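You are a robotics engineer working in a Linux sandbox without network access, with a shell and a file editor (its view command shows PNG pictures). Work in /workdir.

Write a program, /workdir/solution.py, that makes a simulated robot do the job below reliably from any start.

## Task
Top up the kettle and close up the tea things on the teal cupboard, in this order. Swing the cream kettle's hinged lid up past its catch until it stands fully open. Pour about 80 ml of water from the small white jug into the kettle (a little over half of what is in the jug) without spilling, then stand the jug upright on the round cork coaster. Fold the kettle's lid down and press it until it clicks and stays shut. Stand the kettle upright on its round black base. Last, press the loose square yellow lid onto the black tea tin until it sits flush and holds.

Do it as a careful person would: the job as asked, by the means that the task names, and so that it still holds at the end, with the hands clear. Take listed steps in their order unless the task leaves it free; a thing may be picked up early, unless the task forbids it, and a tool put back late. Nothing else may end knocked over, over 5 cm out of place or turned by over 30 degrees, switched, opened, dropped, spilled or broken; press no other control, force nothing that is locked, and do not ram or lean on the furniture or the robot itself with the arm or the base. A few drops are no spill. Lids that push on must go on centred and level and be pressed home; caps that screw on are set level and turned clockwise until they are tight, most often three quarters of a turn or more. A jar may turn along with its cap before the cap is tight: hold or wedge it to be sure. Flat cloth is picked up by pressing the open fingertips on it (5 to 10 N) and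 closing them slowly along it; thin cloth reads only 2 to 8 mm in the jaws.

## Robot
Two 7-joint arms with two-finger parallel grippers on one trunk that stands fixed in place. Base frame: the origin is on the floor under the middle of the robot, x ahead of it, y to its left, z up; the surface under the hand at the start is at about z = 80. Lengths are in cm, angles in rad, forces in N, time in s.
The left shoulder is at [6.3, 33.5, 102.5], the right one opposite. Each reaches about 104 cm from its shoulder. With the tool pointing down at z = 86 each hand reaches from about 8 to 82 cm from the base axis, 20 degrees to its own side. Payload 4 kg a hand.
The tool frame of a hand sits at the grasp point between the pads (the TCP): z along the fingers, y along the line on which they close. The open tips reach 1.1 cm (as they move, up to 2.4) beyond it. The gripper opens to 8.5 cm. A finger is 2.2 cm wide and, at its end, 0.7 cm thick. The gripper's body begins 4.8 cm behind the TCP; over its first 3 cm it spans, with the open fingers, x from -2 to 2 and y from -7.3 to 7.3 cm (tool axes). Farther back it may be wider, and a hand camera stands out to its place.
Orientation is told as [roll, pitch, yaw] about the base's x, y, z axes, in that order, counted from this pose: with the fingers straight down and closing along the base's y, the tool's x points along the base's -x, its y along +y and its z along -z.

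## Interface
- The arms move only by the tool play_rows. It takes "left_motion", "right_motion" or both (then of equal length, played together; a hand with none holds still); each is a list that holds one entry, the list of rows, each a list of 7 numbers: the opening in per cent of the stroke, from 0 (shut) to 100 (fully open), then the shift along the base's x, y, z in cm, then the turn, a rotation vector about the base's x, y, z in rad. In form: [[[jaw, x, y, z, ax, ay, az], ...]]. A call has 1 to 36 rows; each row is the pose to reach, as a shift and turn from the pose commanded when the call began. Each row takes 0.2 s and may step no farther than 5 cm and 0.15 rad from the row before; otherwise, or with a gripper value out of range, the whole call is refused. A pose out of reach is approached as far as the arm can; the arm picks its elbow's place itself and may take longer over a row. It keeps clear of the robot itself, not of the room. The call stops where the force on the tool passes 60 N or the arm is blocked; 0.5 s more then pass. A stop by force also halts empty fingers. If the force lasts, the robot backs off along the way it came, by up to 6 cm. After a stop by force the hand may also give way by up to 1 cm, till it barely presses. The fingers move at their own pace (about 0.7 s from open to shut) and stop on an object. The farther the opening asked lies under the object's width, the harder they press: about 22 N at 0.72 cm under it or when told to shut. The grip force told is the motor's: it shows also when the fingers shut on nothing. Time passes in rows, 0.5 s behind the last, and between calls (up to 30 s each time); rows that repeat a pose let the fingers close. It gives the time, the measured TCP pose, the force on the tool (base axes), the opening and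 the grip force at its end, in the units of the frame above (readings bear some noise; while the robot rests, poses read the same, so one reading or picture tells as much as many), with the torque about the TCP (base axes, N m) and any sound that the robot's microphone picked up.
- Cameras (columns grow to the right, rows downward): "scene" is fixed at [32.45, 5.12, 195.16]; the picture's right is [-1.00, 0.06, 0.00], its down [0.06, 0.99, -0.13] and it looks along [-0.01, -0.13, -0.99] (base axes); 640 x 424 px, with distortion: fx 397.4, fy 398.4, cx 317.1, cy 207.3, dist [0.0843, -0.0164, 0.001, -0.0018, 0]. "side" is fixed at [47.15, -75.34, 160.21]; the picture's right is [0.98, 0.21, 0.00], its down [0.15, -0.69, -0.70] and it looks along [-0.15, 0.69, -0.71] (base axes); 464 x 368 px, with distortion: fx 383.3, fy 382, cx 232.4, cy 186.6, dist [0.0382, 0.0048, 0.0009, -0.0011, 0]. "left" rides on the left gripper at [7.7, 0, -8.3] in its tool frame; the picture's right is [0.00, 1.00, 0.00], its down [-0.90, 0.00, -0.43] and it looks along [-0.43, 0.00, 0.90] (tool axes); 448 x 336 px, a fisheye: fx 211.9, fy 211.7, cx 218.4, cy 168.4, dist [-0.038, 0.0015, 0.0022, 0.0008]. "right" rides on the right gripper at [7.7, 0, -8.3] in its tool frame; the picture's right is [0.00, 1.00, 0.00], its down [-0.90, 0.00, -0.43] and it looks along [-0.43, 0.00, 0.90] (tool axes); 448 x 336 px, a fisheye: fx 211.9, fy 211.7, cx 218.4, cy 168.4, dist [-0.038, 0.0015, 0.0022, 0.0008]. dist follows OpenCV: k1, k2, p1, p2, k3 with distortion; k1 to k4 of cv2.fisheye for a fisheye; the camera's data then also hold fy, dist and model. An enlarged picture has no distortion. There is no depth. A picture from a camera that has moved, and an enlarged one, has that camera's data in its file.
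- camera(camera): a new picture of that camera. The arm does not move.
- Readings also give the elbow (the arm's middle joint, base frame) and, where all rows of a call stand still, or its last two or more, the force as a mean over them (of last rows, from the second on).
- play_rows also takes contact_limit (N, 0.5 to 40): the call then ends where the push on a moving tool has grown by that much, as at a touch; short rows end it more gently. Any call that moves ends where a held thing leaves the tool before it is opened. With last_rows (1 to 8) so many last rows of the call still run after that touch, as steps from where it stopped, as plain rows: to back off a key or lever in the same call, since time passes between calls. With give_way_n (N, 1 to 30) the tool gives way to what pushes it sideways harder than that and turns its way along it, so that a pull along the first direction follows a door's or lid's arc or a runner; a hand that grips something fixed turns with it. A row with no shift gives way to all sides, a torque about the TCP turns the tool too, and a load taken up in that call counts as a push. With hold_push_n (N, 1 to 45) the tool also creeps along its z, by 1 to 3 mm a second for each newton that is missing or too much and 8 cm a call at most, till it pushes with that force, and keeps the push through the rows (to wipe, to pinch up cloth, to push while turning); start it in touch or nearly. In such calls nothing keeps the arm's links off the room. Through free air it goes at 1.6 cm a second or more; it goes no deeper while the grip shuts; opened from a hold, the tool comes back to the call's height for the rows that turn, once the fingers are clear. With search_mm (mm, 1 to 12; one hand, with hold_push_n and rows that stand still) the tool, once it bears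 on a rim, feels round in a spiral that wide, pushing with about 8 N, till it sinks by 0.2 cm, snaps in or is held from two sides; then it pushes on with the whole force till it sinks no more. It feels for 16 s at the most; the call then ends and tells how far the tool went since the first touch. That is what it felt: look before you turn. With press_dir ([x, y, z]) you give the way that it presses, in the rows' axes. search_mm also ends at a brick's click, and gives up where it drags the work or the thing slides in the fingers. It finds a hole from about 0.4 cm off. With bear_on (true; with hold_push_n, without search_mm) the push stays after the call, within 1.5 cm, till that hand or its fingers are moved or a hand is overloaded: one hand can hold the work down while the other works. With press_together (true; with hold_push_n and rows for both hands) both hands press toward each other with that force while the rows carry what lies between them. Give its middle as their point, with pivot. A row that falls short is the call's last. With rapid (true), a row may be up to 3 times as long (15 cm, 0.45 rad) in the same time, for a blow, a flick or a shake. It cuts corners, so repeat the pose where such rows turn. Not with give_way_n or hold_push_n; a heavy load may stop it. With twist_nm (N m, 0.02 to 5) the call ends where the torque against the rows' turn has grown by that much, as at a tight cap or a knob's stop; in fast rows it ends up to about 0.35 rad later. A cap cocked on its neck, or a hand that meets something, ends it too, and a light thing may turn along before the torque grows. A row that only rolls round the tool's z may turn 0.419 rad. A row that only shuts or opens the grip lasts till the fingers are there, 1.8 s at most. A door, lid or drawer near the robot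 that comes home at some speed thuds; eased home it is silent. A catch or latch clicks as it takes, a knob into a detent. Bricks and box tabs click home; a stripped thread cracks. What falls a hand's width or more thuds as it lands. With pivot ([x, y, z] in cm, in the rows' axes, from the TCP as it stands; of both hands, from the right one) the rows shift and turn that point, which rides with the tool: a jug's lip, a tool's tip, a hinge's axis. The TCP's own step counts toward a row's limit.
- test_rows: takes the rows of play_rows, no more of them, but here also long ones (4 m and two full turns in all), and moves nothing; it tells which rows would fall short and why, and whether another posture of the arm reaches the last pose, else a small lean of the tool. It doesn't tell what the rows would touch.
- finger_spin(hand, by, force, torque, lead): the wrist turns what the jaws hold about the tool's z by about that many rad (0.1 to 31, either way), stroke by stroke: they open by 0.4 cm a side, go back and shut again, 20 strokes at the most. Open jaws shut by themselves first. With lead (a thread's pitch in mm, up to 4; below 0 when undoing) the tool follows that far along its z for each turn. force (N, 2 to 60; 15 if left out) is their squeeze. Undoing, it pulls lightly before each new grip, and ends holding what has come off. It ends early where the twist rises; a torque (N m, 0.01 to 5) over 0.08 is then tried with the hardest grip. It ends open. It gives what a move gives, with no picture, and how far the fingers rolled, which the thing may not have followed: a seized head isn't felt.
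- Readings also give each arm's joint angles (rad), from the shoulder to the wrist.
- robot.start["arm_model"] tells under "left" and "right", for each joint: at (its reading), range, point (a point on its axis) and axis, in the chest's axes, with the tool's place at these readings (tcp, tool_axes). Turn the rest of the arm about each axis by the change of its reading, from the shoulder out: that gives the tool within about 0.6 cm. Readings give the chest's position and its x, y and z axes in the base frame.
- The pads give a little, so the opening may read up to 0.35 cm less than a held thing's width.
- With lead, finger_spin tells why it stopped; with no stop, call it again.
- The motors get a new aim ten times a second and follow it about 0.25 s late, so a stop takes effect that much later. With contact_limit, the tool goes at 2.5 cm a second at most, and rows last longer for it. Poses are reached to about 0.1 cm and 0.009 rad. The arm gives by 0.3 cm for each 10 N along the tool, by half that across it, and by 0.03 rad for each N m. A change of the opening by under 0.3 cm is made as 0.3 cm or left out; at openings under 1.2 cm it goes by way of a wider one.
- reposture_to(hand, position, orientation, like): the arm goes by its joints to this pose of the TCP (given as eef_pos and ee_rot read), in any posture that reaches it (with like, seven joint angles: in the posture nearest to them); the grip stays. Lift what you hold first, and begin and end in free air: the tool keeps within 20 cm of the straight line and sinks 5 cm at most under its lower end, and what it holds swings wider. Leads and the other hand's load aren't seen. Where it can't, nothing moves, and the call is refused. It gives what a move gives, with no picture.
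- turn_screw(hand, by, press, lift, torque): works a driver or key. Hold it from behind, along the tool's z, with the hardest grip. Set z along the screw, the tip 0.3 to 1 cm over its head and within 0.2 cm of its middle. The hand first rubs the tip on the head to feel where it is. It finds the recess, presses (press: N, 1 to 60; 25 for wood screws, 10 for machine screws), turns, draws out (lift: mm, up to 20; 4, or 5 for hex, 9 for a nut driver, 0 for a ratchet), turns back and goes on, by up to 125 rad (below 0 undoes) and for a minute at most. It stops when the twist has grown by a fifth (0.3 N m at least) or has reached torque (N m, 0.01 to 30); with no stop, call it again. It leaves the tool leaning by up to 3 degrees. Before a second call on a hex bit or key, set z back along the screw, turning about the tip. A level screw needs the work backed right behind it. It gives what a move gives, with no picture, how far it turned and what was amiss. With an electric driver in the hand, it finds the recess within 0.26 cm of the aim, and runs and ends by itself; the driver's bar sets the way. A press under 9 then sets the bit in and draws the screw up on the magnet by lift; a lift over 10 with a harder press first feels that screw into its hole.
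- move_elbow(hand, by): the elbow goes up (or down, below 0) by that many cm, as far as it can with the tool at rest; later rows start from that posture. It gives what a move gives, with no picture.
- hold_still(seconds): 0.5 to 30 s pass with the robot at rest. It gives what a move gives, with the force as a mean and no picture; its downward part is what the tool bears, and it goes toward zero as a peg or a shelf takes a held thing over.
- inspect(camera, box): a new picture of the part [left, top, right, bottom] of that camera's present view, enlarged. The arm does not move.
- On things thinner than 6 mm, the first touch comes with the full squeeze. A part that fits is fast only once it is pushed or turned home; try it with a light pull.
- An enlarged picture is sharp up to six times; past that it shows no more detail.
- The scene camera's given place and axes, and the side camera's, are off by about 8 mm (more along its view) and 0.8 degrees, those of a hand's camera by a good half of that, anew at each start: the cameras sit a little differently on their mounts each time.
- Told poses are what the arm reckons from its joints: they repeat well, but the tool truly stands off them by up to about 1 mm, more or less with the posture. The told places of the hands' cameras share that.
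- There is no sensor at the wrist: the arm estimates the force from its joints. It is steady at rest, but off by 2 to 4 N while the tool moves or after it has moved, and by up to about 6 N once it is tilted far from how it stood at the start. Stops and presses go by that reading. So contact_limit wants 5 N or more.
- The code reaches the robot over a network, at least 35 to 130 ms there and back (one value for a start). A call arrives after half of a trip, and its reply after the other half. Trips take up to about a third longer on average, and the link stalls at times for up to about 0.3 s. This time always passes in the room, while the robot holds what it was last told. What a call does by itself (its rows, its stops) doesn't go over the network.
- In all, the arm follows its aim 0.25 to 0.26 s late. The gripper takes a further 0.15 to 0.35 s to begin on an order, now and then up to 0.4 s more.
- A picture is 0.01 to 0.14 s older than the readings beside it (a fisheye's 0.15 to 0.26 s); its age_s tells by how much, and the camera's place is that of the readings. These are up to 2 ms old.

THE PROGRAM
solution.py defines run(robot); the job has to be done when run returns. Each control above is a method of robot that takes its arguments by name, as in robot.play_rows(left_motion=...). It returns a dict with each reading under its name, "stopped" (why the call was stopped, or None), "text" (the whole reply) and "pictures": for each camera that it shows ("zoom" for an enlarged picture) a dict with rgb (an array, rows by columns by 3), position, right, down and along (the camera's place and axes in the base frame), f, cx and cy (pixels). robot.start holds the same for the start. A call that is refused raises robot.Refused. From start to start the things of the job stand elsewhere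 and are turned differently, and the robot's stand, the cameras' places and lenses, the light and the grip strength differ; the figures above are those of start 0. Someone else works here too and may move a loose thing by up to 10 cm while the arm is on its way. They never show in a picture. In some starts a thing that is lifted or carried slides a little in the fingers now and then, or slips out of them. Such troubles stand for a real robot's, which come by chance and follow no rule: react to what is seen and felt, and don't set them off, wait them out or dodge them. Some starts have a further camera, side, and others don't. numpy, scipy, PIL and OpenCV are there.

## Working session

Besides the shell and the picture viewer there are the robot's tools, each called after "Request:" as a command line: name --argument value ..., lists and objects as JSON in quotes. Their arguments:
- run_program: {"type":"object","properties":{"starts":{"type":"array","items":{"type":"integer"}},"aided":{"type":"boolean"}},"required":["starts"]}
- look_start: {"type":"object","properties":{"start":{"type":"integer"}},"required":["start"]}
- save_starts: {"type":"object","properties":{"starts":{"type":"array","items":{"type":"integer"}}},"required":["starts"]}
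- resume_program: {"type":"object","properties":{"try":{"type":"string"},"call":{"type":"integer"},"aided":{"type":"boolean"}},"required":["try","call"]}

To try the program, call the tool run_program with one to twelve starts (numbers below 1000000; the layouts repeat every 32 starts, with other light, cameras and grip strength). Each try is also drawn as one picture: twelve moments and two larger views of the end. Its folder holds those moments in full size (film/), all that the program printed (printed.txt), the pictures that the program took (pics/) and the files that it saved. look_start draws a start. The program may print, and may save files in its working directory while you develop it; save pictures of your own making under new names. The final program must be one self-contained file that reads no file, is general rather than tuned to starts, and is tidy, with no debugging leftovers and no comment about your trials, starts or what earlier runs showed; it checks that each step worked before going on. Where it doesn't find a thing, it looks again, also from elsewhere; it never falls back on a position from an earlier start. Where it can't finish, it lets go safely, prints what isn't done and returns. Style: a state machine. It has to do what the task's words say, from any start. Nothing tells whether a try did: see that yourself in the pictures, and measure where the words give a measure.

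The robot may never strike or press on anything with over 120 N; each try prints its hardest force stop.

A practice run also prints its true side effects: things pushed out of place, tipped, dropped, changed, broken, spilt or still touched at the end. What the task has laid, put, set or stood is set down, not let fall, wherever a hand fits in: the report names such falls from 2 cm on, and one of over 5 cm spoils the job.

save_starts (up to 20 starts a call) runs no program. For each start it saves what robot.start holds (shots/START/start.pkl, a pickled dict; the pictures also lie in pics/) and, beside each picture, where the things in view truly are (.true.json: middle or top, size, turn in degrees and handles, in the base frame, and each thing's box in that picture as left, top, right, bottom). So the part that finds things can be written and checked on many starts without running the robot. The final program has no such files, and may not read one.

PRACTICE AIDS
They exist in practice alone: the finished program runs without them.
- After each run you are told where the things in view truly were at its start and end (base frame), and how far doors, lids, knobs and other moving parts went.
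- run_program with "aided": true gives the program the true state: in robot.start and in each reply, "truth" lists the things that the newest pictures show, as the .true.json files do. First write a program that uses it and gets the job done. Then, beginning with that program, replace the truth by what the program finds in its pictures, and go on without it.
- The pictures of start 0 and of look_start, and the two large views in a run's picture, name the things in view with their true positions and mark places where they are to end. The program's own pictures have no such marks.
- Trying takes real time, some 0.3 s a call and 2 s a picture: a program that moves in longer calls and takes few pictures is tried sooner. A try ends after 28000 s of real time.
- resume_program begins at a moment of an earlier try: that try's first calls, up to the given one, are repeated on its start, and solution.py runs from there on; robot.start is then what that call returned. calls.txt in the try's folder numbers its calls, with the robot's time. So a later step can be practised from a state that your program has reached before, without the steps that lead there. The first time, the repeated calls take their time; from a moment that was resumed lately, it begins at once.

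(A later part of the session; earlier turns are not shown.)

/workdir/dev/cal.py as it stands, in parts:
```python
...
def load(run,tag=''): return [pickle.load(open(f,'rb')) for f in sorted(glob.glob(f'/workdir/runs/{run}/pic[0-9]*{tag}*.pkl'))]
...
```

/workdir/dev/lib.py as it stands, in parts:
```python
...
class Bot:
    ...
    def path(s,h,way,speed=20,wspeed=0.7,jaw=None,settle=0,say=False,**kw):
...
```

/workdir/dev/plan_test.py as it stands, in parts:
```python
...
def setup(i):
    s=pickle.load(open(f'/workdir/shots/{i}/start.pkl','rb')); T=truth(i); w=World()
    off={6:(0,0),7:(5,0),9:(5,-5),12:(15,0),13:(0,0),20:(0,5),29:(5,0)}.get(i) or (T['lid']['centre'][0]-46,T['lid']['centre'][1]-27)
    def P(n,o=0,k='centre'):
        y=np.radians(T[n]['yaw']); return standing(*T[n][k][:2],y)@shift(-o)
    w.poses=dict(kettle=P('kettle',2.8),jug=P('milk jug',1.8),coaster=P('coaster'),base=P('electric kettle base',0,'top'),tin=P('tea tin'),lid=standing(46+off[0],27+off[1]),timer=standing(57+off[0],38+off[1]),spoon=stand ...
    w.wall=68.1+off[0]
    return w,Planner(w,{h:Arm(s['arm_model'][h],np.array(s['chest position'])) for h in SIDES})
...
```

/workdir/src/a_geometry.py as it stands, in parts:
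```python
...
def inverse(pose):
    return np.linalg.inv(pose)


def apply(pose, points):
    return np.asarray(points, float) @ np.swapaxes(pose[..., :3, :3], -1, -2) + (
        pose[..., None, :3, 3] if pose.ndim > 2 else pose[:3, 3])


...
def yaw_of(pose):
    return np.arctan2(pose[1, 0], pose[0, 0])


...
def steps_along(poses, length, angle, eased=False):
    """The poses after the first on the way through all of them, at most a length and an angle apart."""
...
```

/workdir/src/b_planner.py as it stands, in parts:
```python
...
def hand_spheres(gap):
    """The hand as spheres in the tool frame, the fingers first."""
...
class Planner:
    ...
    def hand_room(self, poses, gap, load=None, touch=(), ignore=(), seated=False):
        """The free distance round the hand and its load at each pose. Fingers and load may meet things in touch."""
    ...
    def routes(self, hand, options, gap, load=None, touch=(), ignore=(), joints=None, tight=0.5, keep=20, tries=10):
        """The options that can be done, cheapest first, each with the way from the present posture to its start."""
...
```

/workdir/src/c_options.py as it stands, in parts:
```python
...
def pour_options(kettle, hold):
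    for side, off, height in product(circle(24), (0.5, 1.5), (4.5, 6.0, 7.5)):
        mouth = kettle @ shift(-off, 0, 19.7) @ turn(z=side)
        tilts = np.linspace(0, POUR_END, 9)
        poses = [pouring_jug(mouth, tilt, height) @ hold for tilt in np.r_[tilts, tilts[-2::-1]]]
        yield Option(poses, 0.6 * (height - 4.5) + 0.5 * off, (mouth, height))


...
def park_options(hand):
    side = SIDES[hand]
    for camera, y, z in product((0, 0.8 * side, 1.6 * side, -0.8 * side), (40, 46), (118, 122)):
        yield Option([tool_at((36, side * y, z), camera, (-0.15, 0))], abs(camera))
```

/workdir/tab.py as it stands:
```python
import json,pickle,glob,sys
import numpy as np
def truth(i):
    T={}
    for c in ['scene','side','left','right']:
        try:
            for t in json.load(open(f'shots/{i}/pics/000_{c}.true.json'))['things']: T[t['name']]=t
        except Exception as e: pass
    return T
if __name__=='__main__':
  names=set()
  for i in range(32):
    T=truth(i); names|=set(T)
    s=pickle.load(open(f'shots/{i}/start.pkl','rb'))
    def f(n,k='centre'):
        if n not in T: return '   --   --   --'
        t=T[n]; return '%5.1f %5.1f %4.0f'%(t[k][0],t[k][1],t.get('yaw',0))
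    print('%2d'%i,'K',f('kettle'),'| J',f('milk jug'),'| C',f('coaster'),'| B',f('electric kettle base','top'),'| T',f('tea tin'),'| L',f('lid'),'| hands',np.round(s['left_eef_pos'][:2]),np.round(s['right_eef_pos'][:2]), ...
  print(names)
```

```bash
cd /workdir; python tab.py | cut -c1-125; cd dev; cat > dbg1.py <<'E'
from plan_test import *
for i in map(int,sys.argv[1:]):
    w,pl=setup(i)
    for h in SIDES: pl.joints[h]=pl.routes(h,park_options(h),8.5)[0].joints
    K=w.poses['kettle']; w.kettle_open=True
    print(i,np.round(K[:2,3]),np.round(np.degrees(yaw_of(K))))
    for k in (0,3):
        hold=JUG_SIDE_HOLDS[k][0]; L=Load('jug',inverse(hold))
        for o in pour_options(K,hold):
            m,hh=o.detail
            if hh!=6.0 or abs(o.cost-1.15)>.01: continue
            P=np.array(o.poses); st=steps_along(P,2,.1)
            room=pl.hand_room(st,7.1,L).min()
            s=''
            for h in SIDES:
                re=np.linalg.norm(P[:,:3,3]-31*P[:,:3,2]-pl.arms[h].shoulder,axis=1)
                r=pl.routes(h,[o],7.1,None,ignore=['jug'],tries=20)
                s+=' %s %.0f-%.0f %s'%(h[0],re.min(),re.max(),'%.1f'%r[0].cost if r else '-')
            if room>0: print('  hold',k,'side rel %4.0f abs %4.0f'%(np.degrees(yaw_of(inverse(K)@m)),np.degrees(yaw_of(m))),'room %.1f'%room,s)
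E
python dbg1.py 2 3
```

```text
 0 K  35.0 -12.8  177 | J  55.1   3.4 -177 | C  36.9  12.5   20 | B  56.1 -36.7  -62 | T  62.0  19.3   75 | L  46.0  27.0    
 1 K  45.5 -14.0   90 | J  40.7   4.1   12 | C  32.2  20.0   61 | B  40.8 -38.5  -67 | T  60.9  14.4 -126 | L  46.0  27.0    
 2 K  53.7 -12.4  178 | J  32.0   1.9  -91 | C  33.2  25.4  -39 | B  57.4 -42.9   -2 | T  52.8   5.6 -106 | L  46.0  27.0    
 3 K  47.6 -10.2  163 | J  39.9   7.8  -29 | C  33.2  24.9 -170 | B  58.4 -33.6  179 | T  54.8   8.2  -97 | L  46.0  27.0    
 4 K  55.6 -15.3   -2 | J  32.6   1.5    3 | C  32.2  15.9  -90 | B  53.0 -37.7 -100 | T  59.4  16.9  144 | L  46.0  22.0    
 5 K  50.6  -9.6  180 | J  29.9   2.3 -100 | C  33.2  24.5  106 | B  35.8 -39.0   22 | T  61.3   9.1  -19 | L  46.0  27.0    
 6 K  38.7  -9.1  172 | J  32.4   6.7   -3 | C  32.1  19.9   39 | B  43.5 -32.5   -4 | T  48.8  14.3   16 | L    --   --   --
 7 K  61.1  -3.3   27 | J  36.6   5.8    0 | C  38.1  18.2 -100 | B  58.0 -37.9 -105 | T  66.8  16.7  -47 | L    --   --   --
 8 K  56.4 -19.9  -56 | J  44.5   5.3   58 | C  31.2  15.9  175 | B  54.9 -44.0  168 | T  58.5  12.3   99 | L  46.0  22.0    
 9 K  61.8 -16.1 -154 | J  41.4   4.5  107 | C  36.9  20.9 -166 | B  62.1 -46.7  -33 | T  62.5   1.8  -19 | L    --   --   --
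10 K  55.8 -15.8   28 | J  32.4   1.0   89 | C  32.5  20.2   59 | B  51.3 -39.3 -135 | T  47.6   2.9 -158 | L  46.0  22.0    
11 K  37.8  -5.4   -2 | J  34.2   9.1 -180 | C  31.8  24.8  -33 | B  45.6 -30.7  -23 | T  53.3  18.9  152 | L  46.0  32.0    
12 K  64.1  -5.0    0 | J  54.0  11.1   76 | C  48.3  28.2  -62 | B  68.4 -27.7   43 | T  75.4  11.3 -107 | L    --   --   --
13 K  57.5  -7.1  108 | J  33.6   5.5   26 | C  30.7  22.8    6 | B  51.9 -34.6  -81 | T  60.8  23.9  -81 | L    --   --   --
14 K  42.5 -14.5 -179 | J  31.5   3.7  143 | C  48.7   4.0    5 | B  45.1 -43.1   91 | T  62.9  19.0   75 | L  46.0  27.0    
15 K  38.0 -10.5  -21 | J  45.5  10.2 -165 | C  32.4  25.6  173 | B  38.6 -37.6   16 | T  57.9  -0.3 -100 | L  46.0  27.0    
16 K  39.5 -11.0  -96 | J  44.7   8.9   43 | C  31.5  24.9   87 | B  52.5 -35.1 -177 | T  60.0   0.9   -3 | L  46.0  27.0    
17 K  54.8  -3.7   -3 | J  35.8  12.0    0 | C  33.0  23.6  -65 | B  56.0 -33.7   75 | T  56.8  11.6 -169 | L  46.0  32.0    
18 K  59.0 -11.0   96 | J  40.1  -3.9 -169 | C  38.5  23.1  150 | B  59.9 -39.0  142 | T  52.8  37.4    3 | L  51.0  27.0    
19 K  53.2 -11.8  159 | J  32.9   1.4 -102 | C  31.3  24.8  -96 | B  40.2 -36.6  -58 | T  56.4  17.7  100 | L  46.0  27.0    
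20 K  52.5   1.7   95 | J  33.5   1.2  -45 | C  35.0  18.9   46 | B  52.4 -30.6   62 | T  61.5  25.5  -10 | L    --   --   --
21 K  56.4  -5.8   28 | J  35.8 -12.7  102 | C  33.6  20.0  159 | B  54.7 -42.3   94 | T  60.0  27.9   77 | L  46.0  27.0    
22 K  57.5   0.0  117 | J  32.9  -6.8   99 | C  31.4  23.1 -177 | B  52.0 -29.6   56 | T  59.9  20.6   97 | L  46.0  32.0    
23 K  49.1 -15.0    0 | J  40.1   0.8  -11 | C  34.6  18.4  -79 | B  37.7 -38.7   -2 | T  54.7   8.6  174 | L  46.0  22.0    
24 K  52.0  -5.4   27 | J  42.3  14.2  100 | C  33.1  30.5  -57 | B  51.7 -35.2 -106 | T  62.3  26.4 -109 | L  46.0  32.0    
25 K  57.1  -8.5    2 | J  33.2  10.4  173 | C  31.5  25.4  -30 | B  52.0 -34.6   63 | T  62.4  18.4 -108 | L  46.0  27.0    
26 K  49.1 -10.0    0 | J  43.3   7.2 -150 | C  33.9  24.0   82 | B  42.7 -29.8  -89 | T  57.9   8.2  -86 | L  46.0  27.0    
27 K  42.4  -3.5 -175 | J  38.3  13.5  149 | C  31.6  28.5  -90 | B  51.9 -29.6  -90 | T  57.9  17.6  101 | L  46.0  32.0    
28 K  54.4 -23.4   13 | J  36.9  -5.2   16 | C  33.2  20.2   35 | B  46.2 -45.8   10 | T  52.0   9.9  -25 | L  46.0  22.0    
29 K  59.3  -6.5  160 | J  56.5  16.8  145 | C  40.0  19.2 -126 | B  56.9 -36.2  -99 | T  64.8  32.2   84 | L    --   --   --
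30 K  37.8 -10.3   -4 | J  46.4   6.0  -88 | C  33.4  22.8 -107 | B  42.0 -36.5  -20 | T  56.7  28.3   83 | L  46.0  27.0    
31 K  57.4  -7.7   -7 | J  31.2  -0.5   86 | C  31.9  25.2 -162 | B  55.9 -38.2   76 | T  48.5  16.8   26 | L  46.0  27.0    
{'coaster', 'electric kettle base', 'kettle lid', 'tea tin', 'kettle cord', 'kettle plug', 'kettle switch', 'lid', 'kettle baTraceback (most recent call last):
  File "/workdir/dev/dbg1.py", line 3, in <module>
    w,pl=setup(i)
         ~~~~~^^^
  File "/workdir/dev/plan_test.py", line 6, in setup
    off={6:(0,0),7:(5,0),9:(5,-5),12:(15,0),13:(0,0),20:(0,5),29:(5,0)}.get(i) or (T['lid']['centre'][0]-46,T['lid']['centre'][1]-27)
                                                                                   ~^^^^^^^
KeyError: 'lid'
```

```bash
cd /workdir; sed -i 's#^from plan_test import#import sys; sys.path.insert(0,"/workdir/dev")\nfrom plan_test import#' dev/dbg1.py; python dev/dbg1.py 2 3
```

```text
2 [ 56. -12.] 178.0
3 [ 50. -11.] 163.0
```

```bash
cd /workdir; cat > dev/dbg1.py <<'E'
import sys; sys.path.insert(0,"/workdir/dev")
from plan_test import *
for i in map(int,sys.argv[1:]):
    w,pl=setup(i)
    for h in SIDES: pl.joints[h]=pl.routes(h,park_options(h),8.5)[0].joints
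    K=w.poses['kettle']; w.kettle_open=True
    print(i,np.round(K[:2,3]),np.round(np.degrees(yaw_of(K))))
    for k in (0,):
        hold=JUG_SIDE_HOLDS[k][0]; L=Load('jug',inverse(hold))
        for o in pour_options(K,hold):
            m,hh=o.detail
            if hh!=6.0 or abs(o.cost-1.15)>.01: continue
            P=np.array(o.poses); st=steps_along(P,2,.1)
            sp=hand_spheres(7.1); c=np.array(SPHERES['jug']); sp=np.vstack([sp,np.c_[apply(L.in_tool,c[:,:3]),c[:,3]]])
            rr=w.room(apply(st,sp[:,:3]),sp[:,3]); a,b=np.unravel_index(rr.argmin(),rr.shape)
            s=''
            for h in SIDES:
                re=np.linalg.norm(P[:,:3,3]-31*P[:,:3,2]-pl.arms[h].shoulder,axis=1)
                r=pl.routes(h,[o],7.1,None,ignore=['jug','kettle'],tries=20)
                s+=' %s %.0f-%.0f %s'%(h[0],re.min(),re.max(),'%.1f'%r[0].cost if r else '-')
            print('  hold',k,'side rel %4.0f abs %4.0f'%(np.degrees(yaw_of(inverse(K)@m)),np.degrees(yaw_of(m))),'room %.1f'%rr.min(),a,np.round(sp[b],1),np.round(apply(inverse(K)@st[a],sp[b,:3]),1),s)
E
python dev/dbg1.py 3
```

```text
3 [ 50. -11.] 163.0
  hold 0 side rel    0 abs  163 room -6.0 14 [  0.    0.  -31.    5.6] [-11.  -26.1  30.7]  l 52-67 - r 70-77 -
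  hold 0 side rel   15 abs  178 room -3.8 12 [ 0.5 -0.  -0.3  3.2] [ 5.5  1.6 28.6]  l 47-60 - r 65-74 -
  hold 0 side rel   30 abs -167 room -3.6 12 [ 0.5 -0.  -0.3  3.2] [ 4.9  3.1 28.6]  l 43-52 1.8 r 59-71 -
  hold 0 side rel   45 abs -152 room -3.7 14 [-2.   0.   1.3  3.8] [ 5.5  6.  29.1]  l 42-45 1.9 r 53-66 -
  hold 0 side rel   60 abs -137 room -2.7 8 [ 0.  -1.8 -6.9  2.1] [ 6.4  0.4 27.6]  l 40-44 2.7 r 47-60 -
  hold 0 side rel   75 abs -122 room -2.6 23 [ 0.  -5.2 -8.4  1.9] [ 6.7 -0.5 27. ]  l 36-48 - r 40-54 -
  hold 0 side rel   90 abs -107 room -3.4 14 [ 0.  -1.8 -6.9  2.1] [ 5.3  2.3 27.8]  l 36-54 - r 35-47 -
  hold 0 side rel  105 abs  -92 room -2.4 11 [ 0.  -1.8 -6.9  2.1] [ 4.4  4.3 27.6]  l 39-60 - r 32-40 2.9
  hold 0 side rel  120 abs  -77 room -2.9 13 [ 0.  -5.2 -8.4  1.9] [ 5.1  4.5 24.6]  l 44-67 - r 31-33 -
  hold 0 side rel  135 abs  -62 room -2.4 14 [  0.    0.  -11.8   3.8] [ 6.7  6.9 29.8]  l 51-73 - r 27-34 -
  hold 0 side rel  150 abs  -47 room -2.0 14 [ 8.   0.  -9.8  2. ] [ 6.5  0.5 30.3]  l 58-79 - r 23-39 -
  hold 0 side rel  165 abs  -32 room -2.3 14 [  5.3   0.  -11.8   2.2] [ 5.8  5.6 30.2]  l 65-84 - r 24-45 -
  hold 0 side rel  180 abs  -17 room -2.0 14 [ 8.   0.  -9.8  2. ] [ 5.3  3.9 30.3]  l 72-88 - r 28-51 5.1
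  hold 0 side rel -165 abs   -2 room -1.9 15 [ 8.   0.  -9.8  2. ] [ 4.1  5.3 30.3]  l 78-91 - r 34-57 -
  hold 0 side rel -150 abs   13 room -2.8 30 [  0.    0.  -31.    5.6] [-21.3  18.1  45.1]  l 83-93 - r 41-63 -
  hold 0 side rel -135 abs   28 room -8.4 30 [  0.    0.  -31.    5.6] [-25.3  12.1  45.1]  l 87-93 - r 48-69 -
  hold 0 side rel -120 abs   43 room -12.6 30 [  0.    0.  -31.    5.6] [-27.6   5.3  45.1]  l 90-92 - r 55-73 -
  hold 0 side rel -105 abs   58 room -15.1 30 [  0.    0.  -31.    5.6] [-28.   -1.9  45.1]  l 90-91 - r 61-77 -
  hold 0 side rel  -90 abs   73 room -15.8 30 [  0.    0.  -31.    5.6] [-26.6  -8.9  45.1]  l 87-91 - r 67-79 -
  hold 0 side rel  -75 abs   88 room -14.6 30 [  0.    0.  -31.    5.6] [-23.4 -15.4  45.1]  l 83-90 - r 71-80 -
  hold 0 side rel  -60 abs  103 room -16.0 15 [  0.    0.  -31.    5.6] [-28.4  -3.9  30.7]  l 78-88 - r 75-81 -
  hold 0 side rel  -45 abs  118 room -16.2 14 [  0.    0.  -31.    5.6] [-26.4 -11.   30.7]  l 72-84 - r 77-80 -
  hold 0 side rel  -30 abs  133 room -14.5 14 [  0.    0.  -31.    5.6] [-22.7 -17.3  30.7]  l 65-79 - r 77-78 -
  hold 0 side rel  -15 abs  148 room -11.0 14 [  0.    0.  -31.    5.6] [-17.4 -22.5  30.7]  l 58-73 - r 74-78 -
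```

```bash
cd /workdir; ls runs; ls runs/013_start0 runs/004_start25 runs/005_start25 | head -120; cat mont.py; cat dev/fit.py dev/cal.py dev/meas.py
```

```text
003_start0
004_start25
005_start25
006_start5
007_start5
008_start0
009_start0
010_start0
011_start0
012_start1
012_start10
012_start14
012_start19
012_start2
012_start21
012_start22
012_start24
012_start3
012_start4
012_start5
012_start8
013_start0
014_start0
014_start1
runs/004_start25:
calls.txt
film
film.png
pic000_finger.pkl
pic001_finger.pkl
pic002_coaster.pkl
pic003_coaster.pkl
pic004_coaster.pkl
pic005_coaster.pkl
pic006_coaster.pkl
pic007_coaster.pkl
pic008_coaster.pkl
pic009_coaster.pkl
pic010_coaster.pkl
pic011_.pkl
pics
printed.txt
solution.py
x.npy
xp.npy

runs/005_start25:
calls.txt
film
film.png
pic000_finger.pkl
pic001_finger.pkl
pic002_jug.pkl
pic003_jug.pkl
pic004_jug.pkl
pic005_jug.pkl
pic006_kettle.pkl
pic007_jug.pkl
pic008_jug.pkl
pic009_lid.pkl
pic010_lid.pkl
pic011_tin.pkl
pic012_tin.pkl
pic013_kettle.pkl
pic014_kettle.pkl
pic015_base.pkl
pic016_base.pkl
pic017_kettle.pkl
pic018_kettle.pkl
pic019_kettle.pkl
pic020_kettle.pkl
pic021_hand.pkl
pic022_hand.pkl
pic023_hand.pkl
pic024_hand.pkl
pic025_hand.pkl
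pics
printed.txt
solution.py
xp.npy

runs/013_start0:
calls.txt
film
film.png
pic001_finger.pkl
pic002_finger.pkl
pic005_pre.pkl
pic007_at.pkl
pic009_grip.pkl
pic011_t0.pkl
pic013_t30.pkl
pic015_t40.pkl
pic017_t50.pkl
pic019_t55.pkl
pic021_t60.pkl
pic023_t65.pkl
pic025_t70.pkl
pic027_t75.pkl
pic029_t80.pkl
pic031_back.pkl
pics
printed.txt
solution.py
import pickle,cv2,numpy as np,sys
cam=sys.argv[1]; ids=[int(a) for a in sys.argv[3:]]
ims=[]
for i in ids:
    s=pickle.load(open(f'shots/{i}/start.pkl','rb'))
    im=s['pictures'][cam]['rgb'][:,:,::-1].copy()
    cv2.putText(im,str(i),(5,25),0,0.9,(0,0,255),2)
    ims.append(im)
n=3 if cam=='scene' else 4
while len(ims)%n: ims.append(np.zeros_like(ims[0]))
cv2.imwrite(sys.argv[2],np.vstack([np.hstack(ims[k:k+n]) for k in range(0,len(ims),n)]))
import sys; sys.path.insert(0,'/workdir/dev')
from meas import *
from scipy.ndimage import map_coordinates, gaussian_filter1d
def sample(img,uv): return map_coordinates(img,[uv[...,1],uv[...,0]],order=1,mode='constant',cval=np.nan)
def find_edges(img,uv,n,reach):
    s=np.arange(-reach-2,reach+2.01,.5); t=np.stack([-n[:,1],n[:,0]],-1)
    pr=np.mean([sample(img,uv[:,None]+s[:,None]*n[:,None]+k*t[:,None]) for k in(-1.5,0,1.5)],0)
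    g=np.nan_to_num(-gaussian_filter1d(pr,1.6,axis=1,order=1)*2)[:,3:-3]; s=s[3:-3]
    i=np.clip(g.argmax(1),1,len(s)-2); r=np.arange(len(g)); a,b,c=g[r,i-1],g[r,i],g[r,i+1]
    ok=(b>=a)&(b>=c)&(b>0); off=s[i]+.25*(a-c)/np.where(ok,a+c-2*b-1e-9,1)
    return off,np.where(ok,b,0)
def seg(a,b,n,out):
    P=np.linspace(a,b,n); return P,np.tile(np.array(out,float),(n,1))
def pads():
    S=[]
    for s in(-1,1):
        S+=[seg((1.1,s*4.475,-2.4),(1.1,s*4.475,.4),20,(0,-s,0)),seg((1.1,s*4.985,-2.4),(1.1,s*4.985,-.2),20,(0,s,0)),seg((1.1,s*4.55,-2.57),(1.1,s*4.9,-2.57),6,(0,0,-1))]
    return np.vstack([a for a,b in S]),np.vstack([b for a,b in S])
def padcal(Ls,x0=np.zeros(6),draw=None):
    P,N=pads(); x=x0.copy(); h=Ls[0]['cam']
    W=[(l['pose'][h][0]+P@l['pose'][h][1].T,N@l['pose'][h][1].T) for l in Ls]
    G=[np.log(cv2.cvtColor(l['pic']['rgb'],cv2.COLOR_RGB2GRAY).astype(np.float32)+10) for l in Ls]
    sh=[]
    for l,(X,M),g,side in zip(Ls,W,G,(-1,1)):
        c=corr(l,x); m=P[:,1]*side>0; best=[]
        gb=cv2.GaussianBlur(g,(0,0),1.5); d=np.stack(np.meshgrid(np.arange(-90,91,2.),np.arange(-90,91,2.)),-1).reshape(-1,1,2)
        sc=np.nan_to_num(np.clip(sample(gb,c.proj(X[m]-.09*M[m])+d)-sample(gb,c.proj(X[m]+.09*M[m])+d),-.3,.3)); w=np.where(abs(N[m][:,2])>0,2,1)
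        k=(sc*w).sum(1).argmax(); sh.append((m,c.proj(X[m])+d[k]))
    x=least_squares(lambda x:np.r_[np.concatenate([(corr(l,x).proj(X[m])-t).ravel() for l,(X,M),(m,t) in zip(Ls,W,sh)])*.1,x[:3]/.5,x[3:]/.008],x).x
    for reach in(7,4,2):
        O=[]
        for l,(X,M),g,(m,_) in zip(Ls,W,G,sh):
            c=corr(l,x); uv=c.proj(X[m]); T=np.cross(M[m],l['pose'][h][1][:,0]); t=c.proj(X[m]+.01*T)-uv; n=np.stack([t[:,1],-t[:,0]],-1); n/=np.linalg.norm(n,axis=1,keepdims=True)
            n*=np.sign(((c.proj(X[m]+.01*M[m])-uv)*n).sum(1))[:,None]
            off,st=find_edges(g,uv,n,reach); k=st>.02; O.append((l,X[m][k],(uv+off[:,None]*n)[k],n[k]))
        f=lambda x:np.r_[np.concatenate([((corr(l,x).proj(X)-e)*n).sum(1) for l,X,e,n in O])/.5,x[:3]/.5,x[3:]/.008]
        o=least_squares(f,x,loss='soft_l1'); x=o.x
    return x,np.median(abs(o.fun[:-6]))*.5,len(o.fun)-6
if __name__=='__main__':
    for run in('004_start25','005_start25'):
        x,e,n=padcal(load(run,'finger')); print(x[:3],np.rad2deg(x[3:]),e,n); np.save(f'runs/{run}/xp.npy',x)
import sys,glob; sys.path.insert(0,'/workdir/dev')
from lib import *
from scipy.optimize import least_squares
def load(run,tag=''): return [pickle.load(open(f,'rb')) for f in sorted(glob.glob(f'/workdir/runs/{run}/pic[0-9]*{tag}*.pkl'))]
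def corr(L,x):
    c=Cam(L['pic']); c.p=c.p+c.R@x[:3]; c.R=c.R@rv(x[3:6]); return c
def rect(c,C,half,res,z):
    g=np.arange(-half,half+1e-6,res); X,Y=np.meshgrid(C[0]+g,C[1]+g); P=np.stack([X,Y,np.full_like(X,z)],-1)
    uv=c.proj(P).astype(np.float32); return cv2.remap(c.rgb,uv[...,0],uv[...,1],cv2.INTER_CUBIC),P
def calibrate(Ls,C,verbose=True):
    x=np.zeros(6)
    for it in range(3):
        ims=[rect(corr(L,x),C,6,.04,80.6) for L in Ls]; G=[cv2.GaussianBlur(cv2.cvtColor(i,cv2.COLOR_RGB2GRAY).astype(np.float32),(0,0),1) for i,_ in ims]
        obs=[]; pts=[(150+a,150+b) for a in(-55,0,55) for b in (-55,0,55)]; m=40 if it==0 else 10; w=22
        for k,g in enumerate(G):
            uv=[]
            for (u,v) in pts:
                s=cv2.matchTemplate(g[v-w-m:v+w+m+1,u-w-m:u+w+m+1],G[0][v-w:v+w+1,u-w:u+w+1],cv2.TM_CCOEFF_NORMED)
                j,i=np.unravel_index(s[1:-1,1:-1].argmax(),(2*m-1,2*m-1)); j+=1;i+=1
                dx=.5*(s[j,i-1]-s[j,i+1])/(s[j,i-1]+s[j,i+1]-2*s[j,i]); dy=.5*(s[j-1,i]-s[j+1,i])/(s[j-1,i]+s[j+1,i]-2*s[j,i])
                uv.append(corr(Ls[k],x).proj(ims[k][1][v,u]+.04*A(i-m+dx,j-m+dy,0)))
            obs.append(np.array(uv))
        def res(x):
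            P=np.array([corr(L,x).hit(o,80.6)[:,:2] for L,o in zip(Ls,obs)]); return (P-P.mean(0)).ravel()
        o=least_squares(res,x,loss='soft_l1',f_scale=.1); x=o.x
    r=o.fun.reshape(len(Ls),-1,2)
    if verbose: print('t',x[:3],'deg',np.rad2deg(x[3:]),'rms',r.std()); print(r.mean(1).T)
    return x
if __name__=='__main__':
    Ls=load(sys.argv[1],'coaster'); C=Ls[0]['truth']['coaster']['centre']
    x=calibrate(Ls,C)
    for sub in ([0,1,2,3,4],[4,5,6,7,8],[0,1,6,8],[0,1,6]): calibrate([Ls[i] for i in sub],C)
    for L in Ls:
        im,P=rect(corr(L,x),C,6,.04,80.6); m=(im[...,0].astype(int)>im[...,1]); print(P[m].mean(0)-C,np.sqrt(m.sum()*.0016/np.pi))
    for L in Ls[:3]:
        c=Cam(L['pic']); p,R=L['pose']['left']; print(R.T@(c.p-p),(R.T@c.R).ravel())
    np.save(f'runs/{sys.argv[1]}/x.npy',x)
import sys; sys.path.insert(0,'/workdir/dev')
from cal import *
def plane(c,O,U,V,ur,vr,res=0.03,step=1,gain=1):
    u=np.arange(ur[0],ur[1],res); v=np.arange(vr[1],vr[0],-res); UU,VV=np.meshgrid(u,v)
    P=np.array(O,float)+UU[...,None]*np.array(U,float)+VV[...,None]*np.array(V,float); uv=c.proj(P).astype(np.float32)
    im=cv2.remap(c.rgb,uv[...,0],uv[...,1],cv2.INTER_CUBIC)[...,::-1]; im=(255*(im/255.)**(1/gain)).astype(np.uint8).copy(); ov=im.copy()
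    for a in np.arange(np.ceil(ur[0]/step)*step,ur[1],step):
        x=int(round((a-ur[0])/res)); cv2.line(ov,(x,0),(x,im.shape[0]),(0,0,255) if a==0 else (0,255,255),1); cv2.putText(im,'%g'%a,(x+2,12),0,.4,(0,0,255),1);cv2.putText(ov,'%g'%a,(x+2,12),0,.4,(0,0,255),1)
    for a in np.arange(np.ceil(vr[0]/step)*step,vr[1],step):
        y=int(round((vr[1]-a)/res)); cv2.line(ov,(0,y),(im.shape[1],y),(0,0,255) if a==0 else (0,255,255),1); cv2.putText(im,'%g'%a,(2,y-2),0,.4,(0,0,255),1);cv2.putText(ov,'%g'%a,(2,y-2),0,.4,(0,0,255),1)
    return cv2.addWeighted(im,.65,ov,.35,0)
def sheet(ims,out,n=None):
    n=n or len(ims); ims=list(ims)
    H=max(i.shape[0] for i in ims); W=max(i.shape[1] for i in ims)
    if n==len(ims): cv2.imwrite(out,np.hstack([cv2.copyMakeBorder(i,0,H-i.shape[0],0,4,0) for i in ims])); return
    ims=[cv2.copyMakeBorder(i,0,H-i.shape[0],0,W-i.shape[1],0) for i in ims]
    while len(ims)%n: ims.append(np.zeros_like(ims[0]))
    cv2.imwrite(out,np.vstack([np.hstack(ims[k:k+n]) for k in range(0,len(ims),n)]))
```

View /workdir/start0/pics/000_side.png

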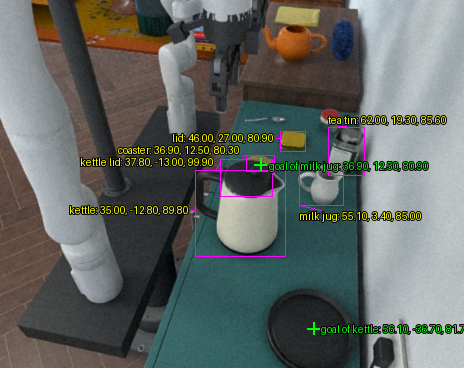

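```bash
cd /workdir; cat > dev/show.py <<'E'
import sys,pickle,glob,cv2,numpy as np
def show(files,out,n=4,size=400,gain=1.0):
    ims=[]
    for f in files:
        L=pickle.load(open(f,'rb')); im=L['pic']['rgb'][...,::-1]
        s=size/max(im.shape[:2]); im=cv2.resize(im,None,fx=s,fy=s,interpolation=cv2.INTER_AREA)
        im=(255*(im/255.)**(1/gain)).astype(np.uint8)
        im=cv2.copyMakeBorder(im,0,size-im.shape[0],0,size-im.shape[1],0); cv2.putText(im,f.split('/')[-1][3:-4],(3,14),0,.5,(0,0,255),1); ims.append(im)
    while len(ims)%n: ims.append(np.zeros_like(ims[0]))
    cv2.imwrite(out,np.vstack([np.hstack(ims[k:k+n]) for k in range(0,len(ims),n)]))
if __name__=='__main__':
    show([f for p in sys.argv[3:] for f in sorted(glob.glob(p))],'/workdir/v/a.png',int(sys.argv[1]),int(sys.argv[2]))
E
python dev/show.py 5 330 'runs/005_start25/pic00[2-9]*' 'runs/005_start25/pic01*' 'runs/013_start0/pic011*' 'runs/013_start0/pic005*'
```

```text
(no output)
```

View /workdir/v/a.png

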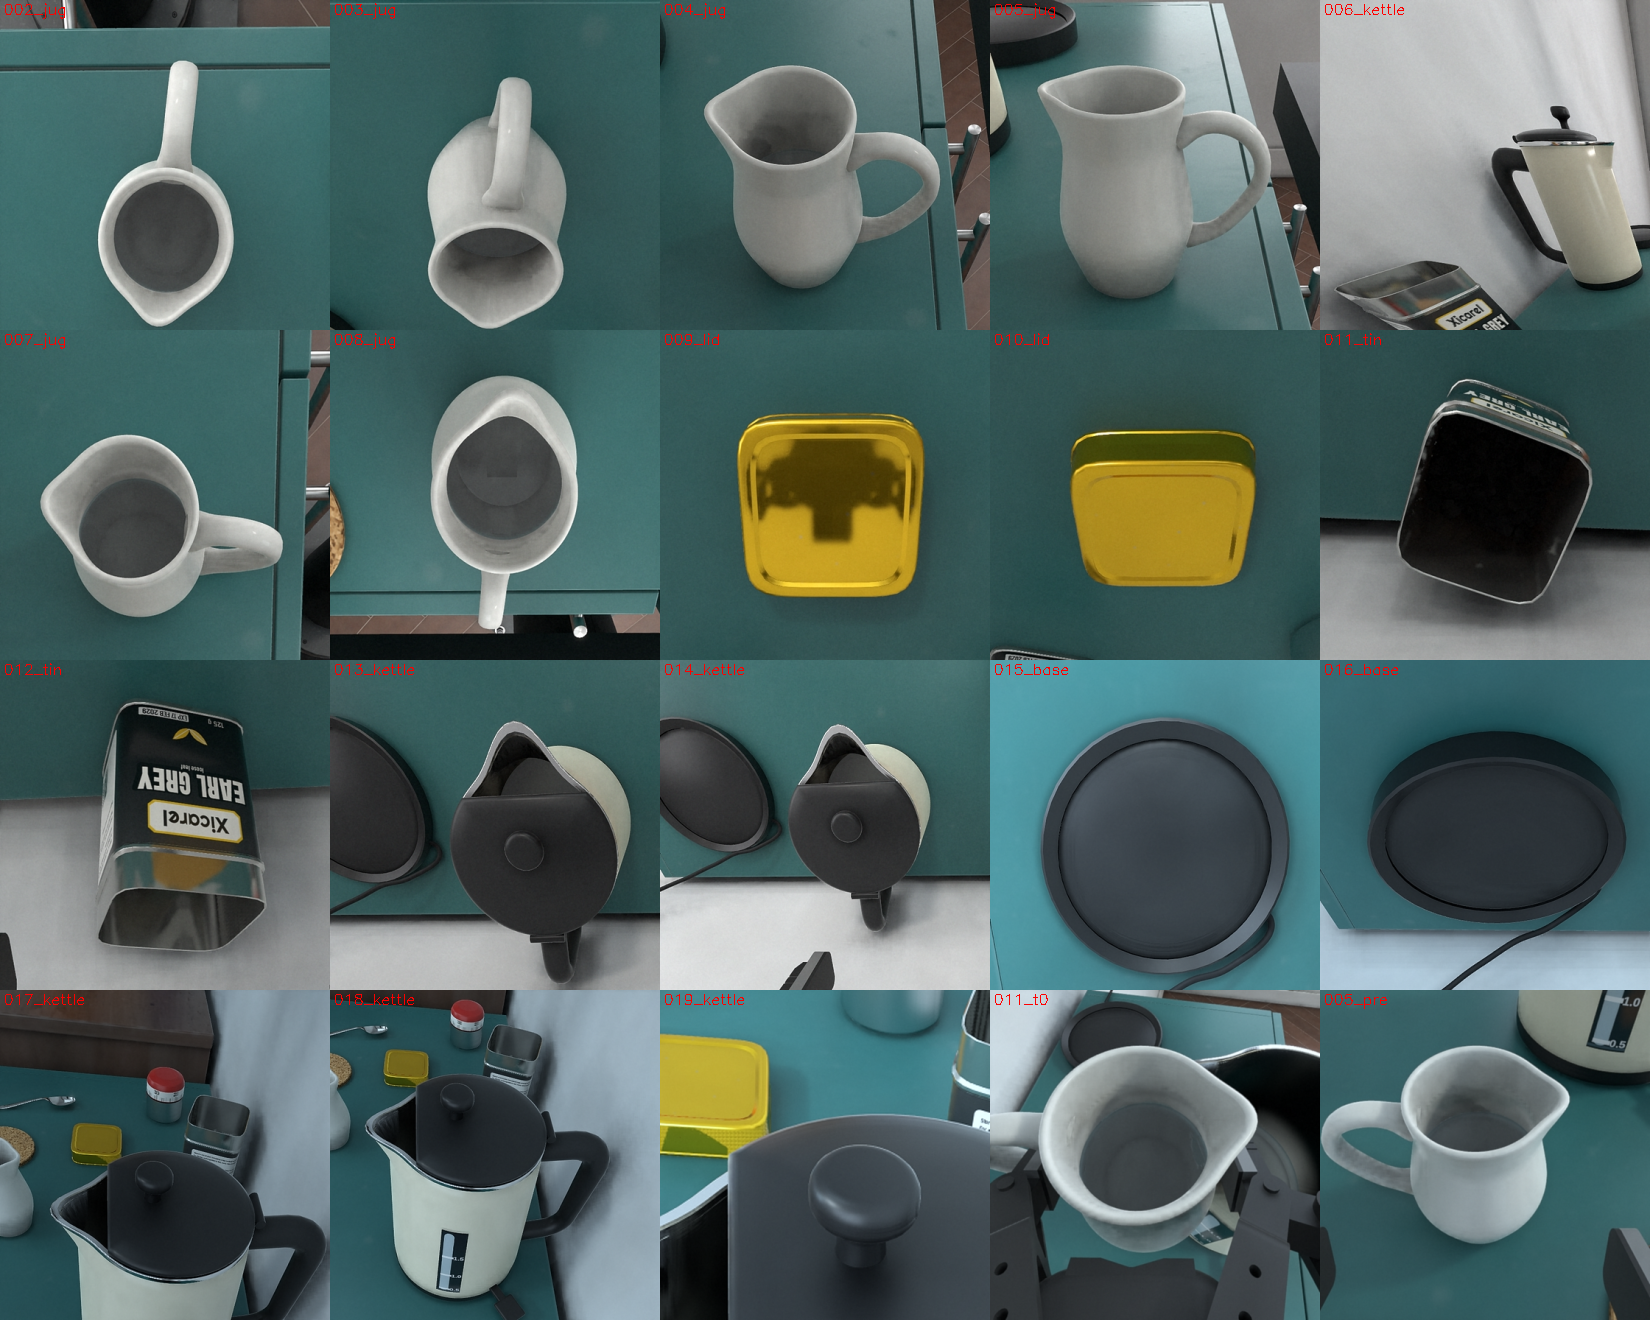

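```bash
cd /workdir; python - <<'E'
import pickle
L=pickle.load(open('runs/013_start0/pic017_t50.pkl','rb'))
for k,v in L['truth'].items(): print(v)
E
cat runs/013_start0/solution.py; cat runs/009_start0/solution.py; tail -20 runs/009_start0/printed.txt | cut -c1-260
```

```text
{'name': 'kettle lid', 'centre': [30.1, -14.5, 105.6], 'handles': [[28.1, -13.8, 107.6]], 'moves': 'turns', 'axis': [-0.29, -0.96, 0.0], 'pivot': [29.3, -14.2, 99.9], 'now': 81.8, 'shut_open': [0.0, 82.0]}
{'name': 'milk jug', 'centre': [47.3, -11.2, 106.6], 'size': [11.5, 7.5, 10.0], 'yaw': 10.0, 'tilt': 49, 'foot_top_z': [98.9, 114.3], 'handles': [[49.7, -10.8, 111.5]]}
{'name': 'kettle', 'centre': [32.2, -15.1, 89.8], 'size': [21.9, 15.6, 19.6], 'yaw': 163.0, 'tilt': 0, 'foot_top_z': [80.0, 99.6], 'handles': [[23.2, -12.4, 91.3]]}
{'name': 'coaster', 'centre': [36.9, 12.5, 80.3], 'size': [10.0, 10.0, 0.6], 'yaw': 20.0, 'tilt': 0, 'foot_top_z': [80.0, 80.6]}
{'name': 'electric kettle base', 'top': [56.1, -36.7, 81.7], 'size': [2.0, 2.0], 'yaw': -62.0}
{'name': 'tea tin', 'centre': [62.0, 19.3, 85.6], 'size': [7.4, 7.4, 11.3], 'yaw': 75.0, 'tilt': 0, 'foot_top_z': [80.0, 91.3]}
{'name': 'kettle plug', 'centre': [66.8, -46.0, 98.0], 'size': [3.6, 4.0, 4.3], 'yaw': -90.0, 'tilt': 90, 'foot_top_z': [96.0, 100.0]}
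{'name': 'lid', 'centre': [46.0, 27.0, 80.9], 'size': [8.2, 8.2, 1.8], 'yaw': 0.0, 'tilt': 0, 'foot_top_z': [80.0, 81.8]}
{'name': 'kettle switch', 'centre': [32.7, -5.1, 82.2], 'handles': [[32.6, -4.6, 82.6]], 'moves': 'turns', 'axis': [-0.97, -0.23, 0.0], 'pivot': [33.6, -8.9, 82.2], 'now': 0.0, 'shut_open': [0.0, 14.0]}
{'name': 'dial', 'centre': [57.0, 38.0, 84.8], 'moves': 'turns', 'axis': [0.0, 0.0, -1.0], 'pivot': [57.0, 38.0, 83.9], 'now': 0.0, 'shut_open': [0.0, 355.0]}
{'name': 'kitchen timer', 'centre': [57.0, 38.0, 81.7], 'size': [6.2, 6.2, 3.4], 'yaw': -90.0, 'tilt': 0, 'foot_top_z': [80.0, 83.4]}
{'name': 'teaspoon', 'centre': [35.0, 37.0, 80.7], 'size': [14.0, 2.9, 1.4], 'yaw': 10.0, 'tilt': 0, 'foot_top_z': [80.0, 81.4], 'handles': [[33.1, 36.7, 80.7]]}
{'name': 'kettle base', 'centre': [56.1, -36.7, 81.1], 'size': [17.9, 17.9, 2.3], 'yaw': -152.0, 'tilt': 0, 'foot_top_z': [80.0, 82.3]}
import sys; sys.path.insert(0,'/workdir/dev')
from lib import *
def run(robot):
    b=Bot(robot); T=b.truth; Z=A(0,0,1); h='left'; b.cam('side'); J=A(50,5,80)
    for box in ([90,180,170,290],[265,180,345,290]): b.insp(h,box,'finger')
    def fr():
        y=D(T['milk jug']['yaw']); U=A(np.cos(y),np.sin(y),0); V=np.cross(Z,U); J=A(*T['milk jug']['centre'][:2],80)-1.8*U
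        return y,U,V,J
    def st(tag,X=None):
        b.zoom('side',b.cmd[h][0] if X is None else X,17); j=T['milk jug']; L=b.last; print(tag,'gap',L[h+'_finger_gap'],'F',L[h+'_wrist_force'],'jug',j['centre'],j['tilt'],j['yaw'])
    y,U,V,J=fr(); R=down(y+np.pi); p=J+8.8*Z
    b.go(h,p+10*Z,R,jaw=100); b.go(h,p,speed=8); b.grip(h,0,settle=4); b.by(h,[0,0,2]); b.go(h,A(49,5,90.8),speed=10); b.go(h,R=down(D(90)));b.go(h,R=down(D(180))); b.by(h,[0,0,-2],speed=4); b.grip(h,100,settle=4); b.by(h,[0,0,10]); st('moved')
    y,U,V,J=fr(); lam=D(58); R=down(y+np.pi/2,lam,y+np.pi/2); a=R[:,2]; p=J+6.15*Z
    b.go(h,J+A(0,6,18),down(y+np.pi/2)); b.go(h,p-9*a,R,settle=2); b.zoom(h,J+6*Z,8,'pre'); b.go(h,p,speed=6,contact_limit=8,settle=1); st('at'); b.cam(h,'at'); b.grip(h,0,settle=4); st('grip'); b.cam(h,'grip')
    print(T['milk jug'],T['kettle'])
    b.by(h,[0,0,21],speed=8,settle=1); st('up')
    ky=D(T['kettle']['yaw']); KU=A(np.cos(ky),np.sin(ky),0); K=A(*T['kettle']['centre'][:2],80)-2.8*KU
    lip=J-3.95*U+10*Z; Q=Rz(D(10)); tgt=K+Q@U*2.0+25.5*Z
    def pose(th): M=Q@rv(-V*D(th)); return tgt+M@(p-lip),M@R
    def look(tag):
        pp,RR=b.pose(h); b.zoom(h,pp+RR@R.T@(J+9.5*Z-p),4.6,tag)
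    b.go(h,*pose(0),speed=8,settle=2); look('t0'); st('0',tgt); th0=0
    for th in (30,40,50,55,60,65,70,75,80):
        b.path(h,[pose(t) for t in np.linspace(th0,th,4)[1:]],wspeed=.25 if th<45 else .1,settle=8); look('t%d'%th); st(str(th),tgt); th0=th
    b.path(h,[pose(t) for t in np.linspace(th0,0,9)[1:]],wspeed=.4,settle=8); look('back'); st('0',tgt); print(T['milk jug'],T['kettle']); b.say(h)
import sys; sys.path.insert(0,'/workdir/dev')
from lib import *
def run(robot):
    b=Bot(robot); T=b.truth; Z=A(0,0,1); h='right'
    # open lid
    y=D(T['kettle']['yaw']); U=A(np.cos(y),np.sin(y),0); V=np.cross(Z,U); K=A(*T['kettle']['centre'][:2],80)-2.8*U
    H=K+6.05*U+19.9*Z; kn=lambda f:H+rv(V*f)@(-7.4*U+2.35*Z)+1.55*Z
    R=down(y+np.pi if abs(y+np.pi)<1.5 else y-np.pi)
    b.go(h,kn(0)+6*Z,R,jaw=55); b.go(h,kn(0),speed=8); b.grip(h,0,settle=4)
    b.path(h,[(kn(f),R) for f in D(np.linspace(0,82,15))],speed=6); b.grip(h,55,settle=3); b.by(h,[0,0,8]); b.cam('side'); print(T['kettle lid'])
    b.go(h,A(30,-45,120))
    h='left'
    def st(tag):
        b.zoom('side',J+7*Z,12); b.say(h,tag); j=T['milk jug']; print('    jug',j['centre'],j['tilt'],j['yaw'],j['foot_top_z'])
    for (u,z,lean,op) in [(6.3,6.2,30,45),(0,7.5,0,100),(0,7.5,45,100)]:
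        y=D(T['milk jug']['yaw']); U=A(np.cos(y),np.sin(y),0); V=np.cross(Z,U); J=A(*T['milk jug']['centre'][:2],80)-1.8*U
        R=down(y+np.pi,D(lean),y); a=R[:,2]; p=J+u*U+z*Z
        b.go(h,p-12*a,R,jaw=op); b.go(h,p,speed=8,settle=1); b.hold(1); st('at'); b.grip(h,0,settle=4); st('grip'); b.cam(h)
        b.by(h,[0,0,4],speed=4); b.hold(1); st('up')
        b.by(h,[0,-6,0],speed=10);b.by(h,[0,6,0],speed=10); b.hold(3); st('shaken')
        p1=b.cmd[h][0]; b.go(h,R=rv(-V*D(35))@R,wspeed=.4); b.hold(1); st('35'); b.cam(h); b.go(h,R=R,wspeed=.4)
        b.by(h,[0,0,-4],speed=3); b.grip(h,op,settle=4); b.go(h,p-12*a); st('off')
grip left t 79.2 p [57.59, 3.5, 87.48] r [0.0, -0.78, 0.054] F [-2.9, 0.3, 1.4] M [-0.3, -0.04, 0.3] gap 6.67 gf 21.5 q [0.977, 0.661, 0.26, 1.915, 1.494, 0.41, 0.904]
    jug [55.9, 3.4, 85.0] 0 -177.0 [80.0, 90.0]
   note: ['hardest press of base, trunk or arm so far: 50 N', 'stops so far: 1']
up left t 82.5 p [57.64, 3.44, 91.48] r [0.0, -0.78, 0.054] F [-0.5, 1.6, -6.1] M [-0.42, -0.42, -0.18] gap 6.55 gf 18.7 q [0.932, 0.578, 0.194, 1.883, 1.312, 0.471, 1.138]
    jug [55.8, 3.4, 88.7] 2 -177.0 [83.4, 93.9]
   note: ['hardest press of base, trunk or arm so far: 50 N', 'stops so far: 1']
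   note: ['hardest press of base, trunk or arm so far: 50 N', 'stops so far: 1']
shaken left t 88.5 p [57.59, 3.45, 91.47] r [0.0, -0.78, 0.054] F [-1.1, 2.3, -4.1] M [-0.23, -0.43, -0.14] gap 6.55 gf 18.9 q [0.955, 0.578, 0.225, 1.885, 1.299, 0.457, 1.147]
    jug [55.8, 3.4, 88.7] 2 -177.0 [83.4, 93.9]
   note: ['hardest press of base, trunk or arm so far: 50 N', 'stops so far: 1']
35 left t 92.3 p [57.6, 3.45, 91.48] r [-0.002, -0.174, 0.052] F [-0.8, 1.1, -4.6] M [-0.35, -0.14, -0.07] gap 6.16 gf 21.4 q [0.332, 0.728, -0.443, 1.312, 0.464, 1.056, 2.224]
    jug [54.0, 3.3, 88.7] 13 -177.0 [82.5, 94.8]
   note: ['hardest press of base, trunk or arm so far: 50 N', 'stops so far: 1']
   note: ['hardest press of base, trunk or arm so far: 50 N', 'stops so far: 1']
   stop None at [58.06  3.54 89.12] aim [57.598  3.494 87.5  ]
   note: ['hardest press of base, trunk or arm so far: 50 N', 'stops so far: 1']
   note: ['hardest press of base, trunk or arm so far: 50 N', 'stops so far: 1']
   stop None at [48.6   3.   94.34] aim [49.124  3.05  95.985]
off left t 100.1 p [48.6, 3.0, 94.34] r [-0.002, -0.785, 0.047] F [-0.6, 0.0, -3.6] M [0.01, -0.41, 0.09] gap 8.51 gf 0.1 q [1.152, 0.433, 0.232, 2.037, 1.243, 0.579, 1.084]
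    jug [58.7, 3.4, 85.0] 0 -177.0 [80.0, 90.0]
```

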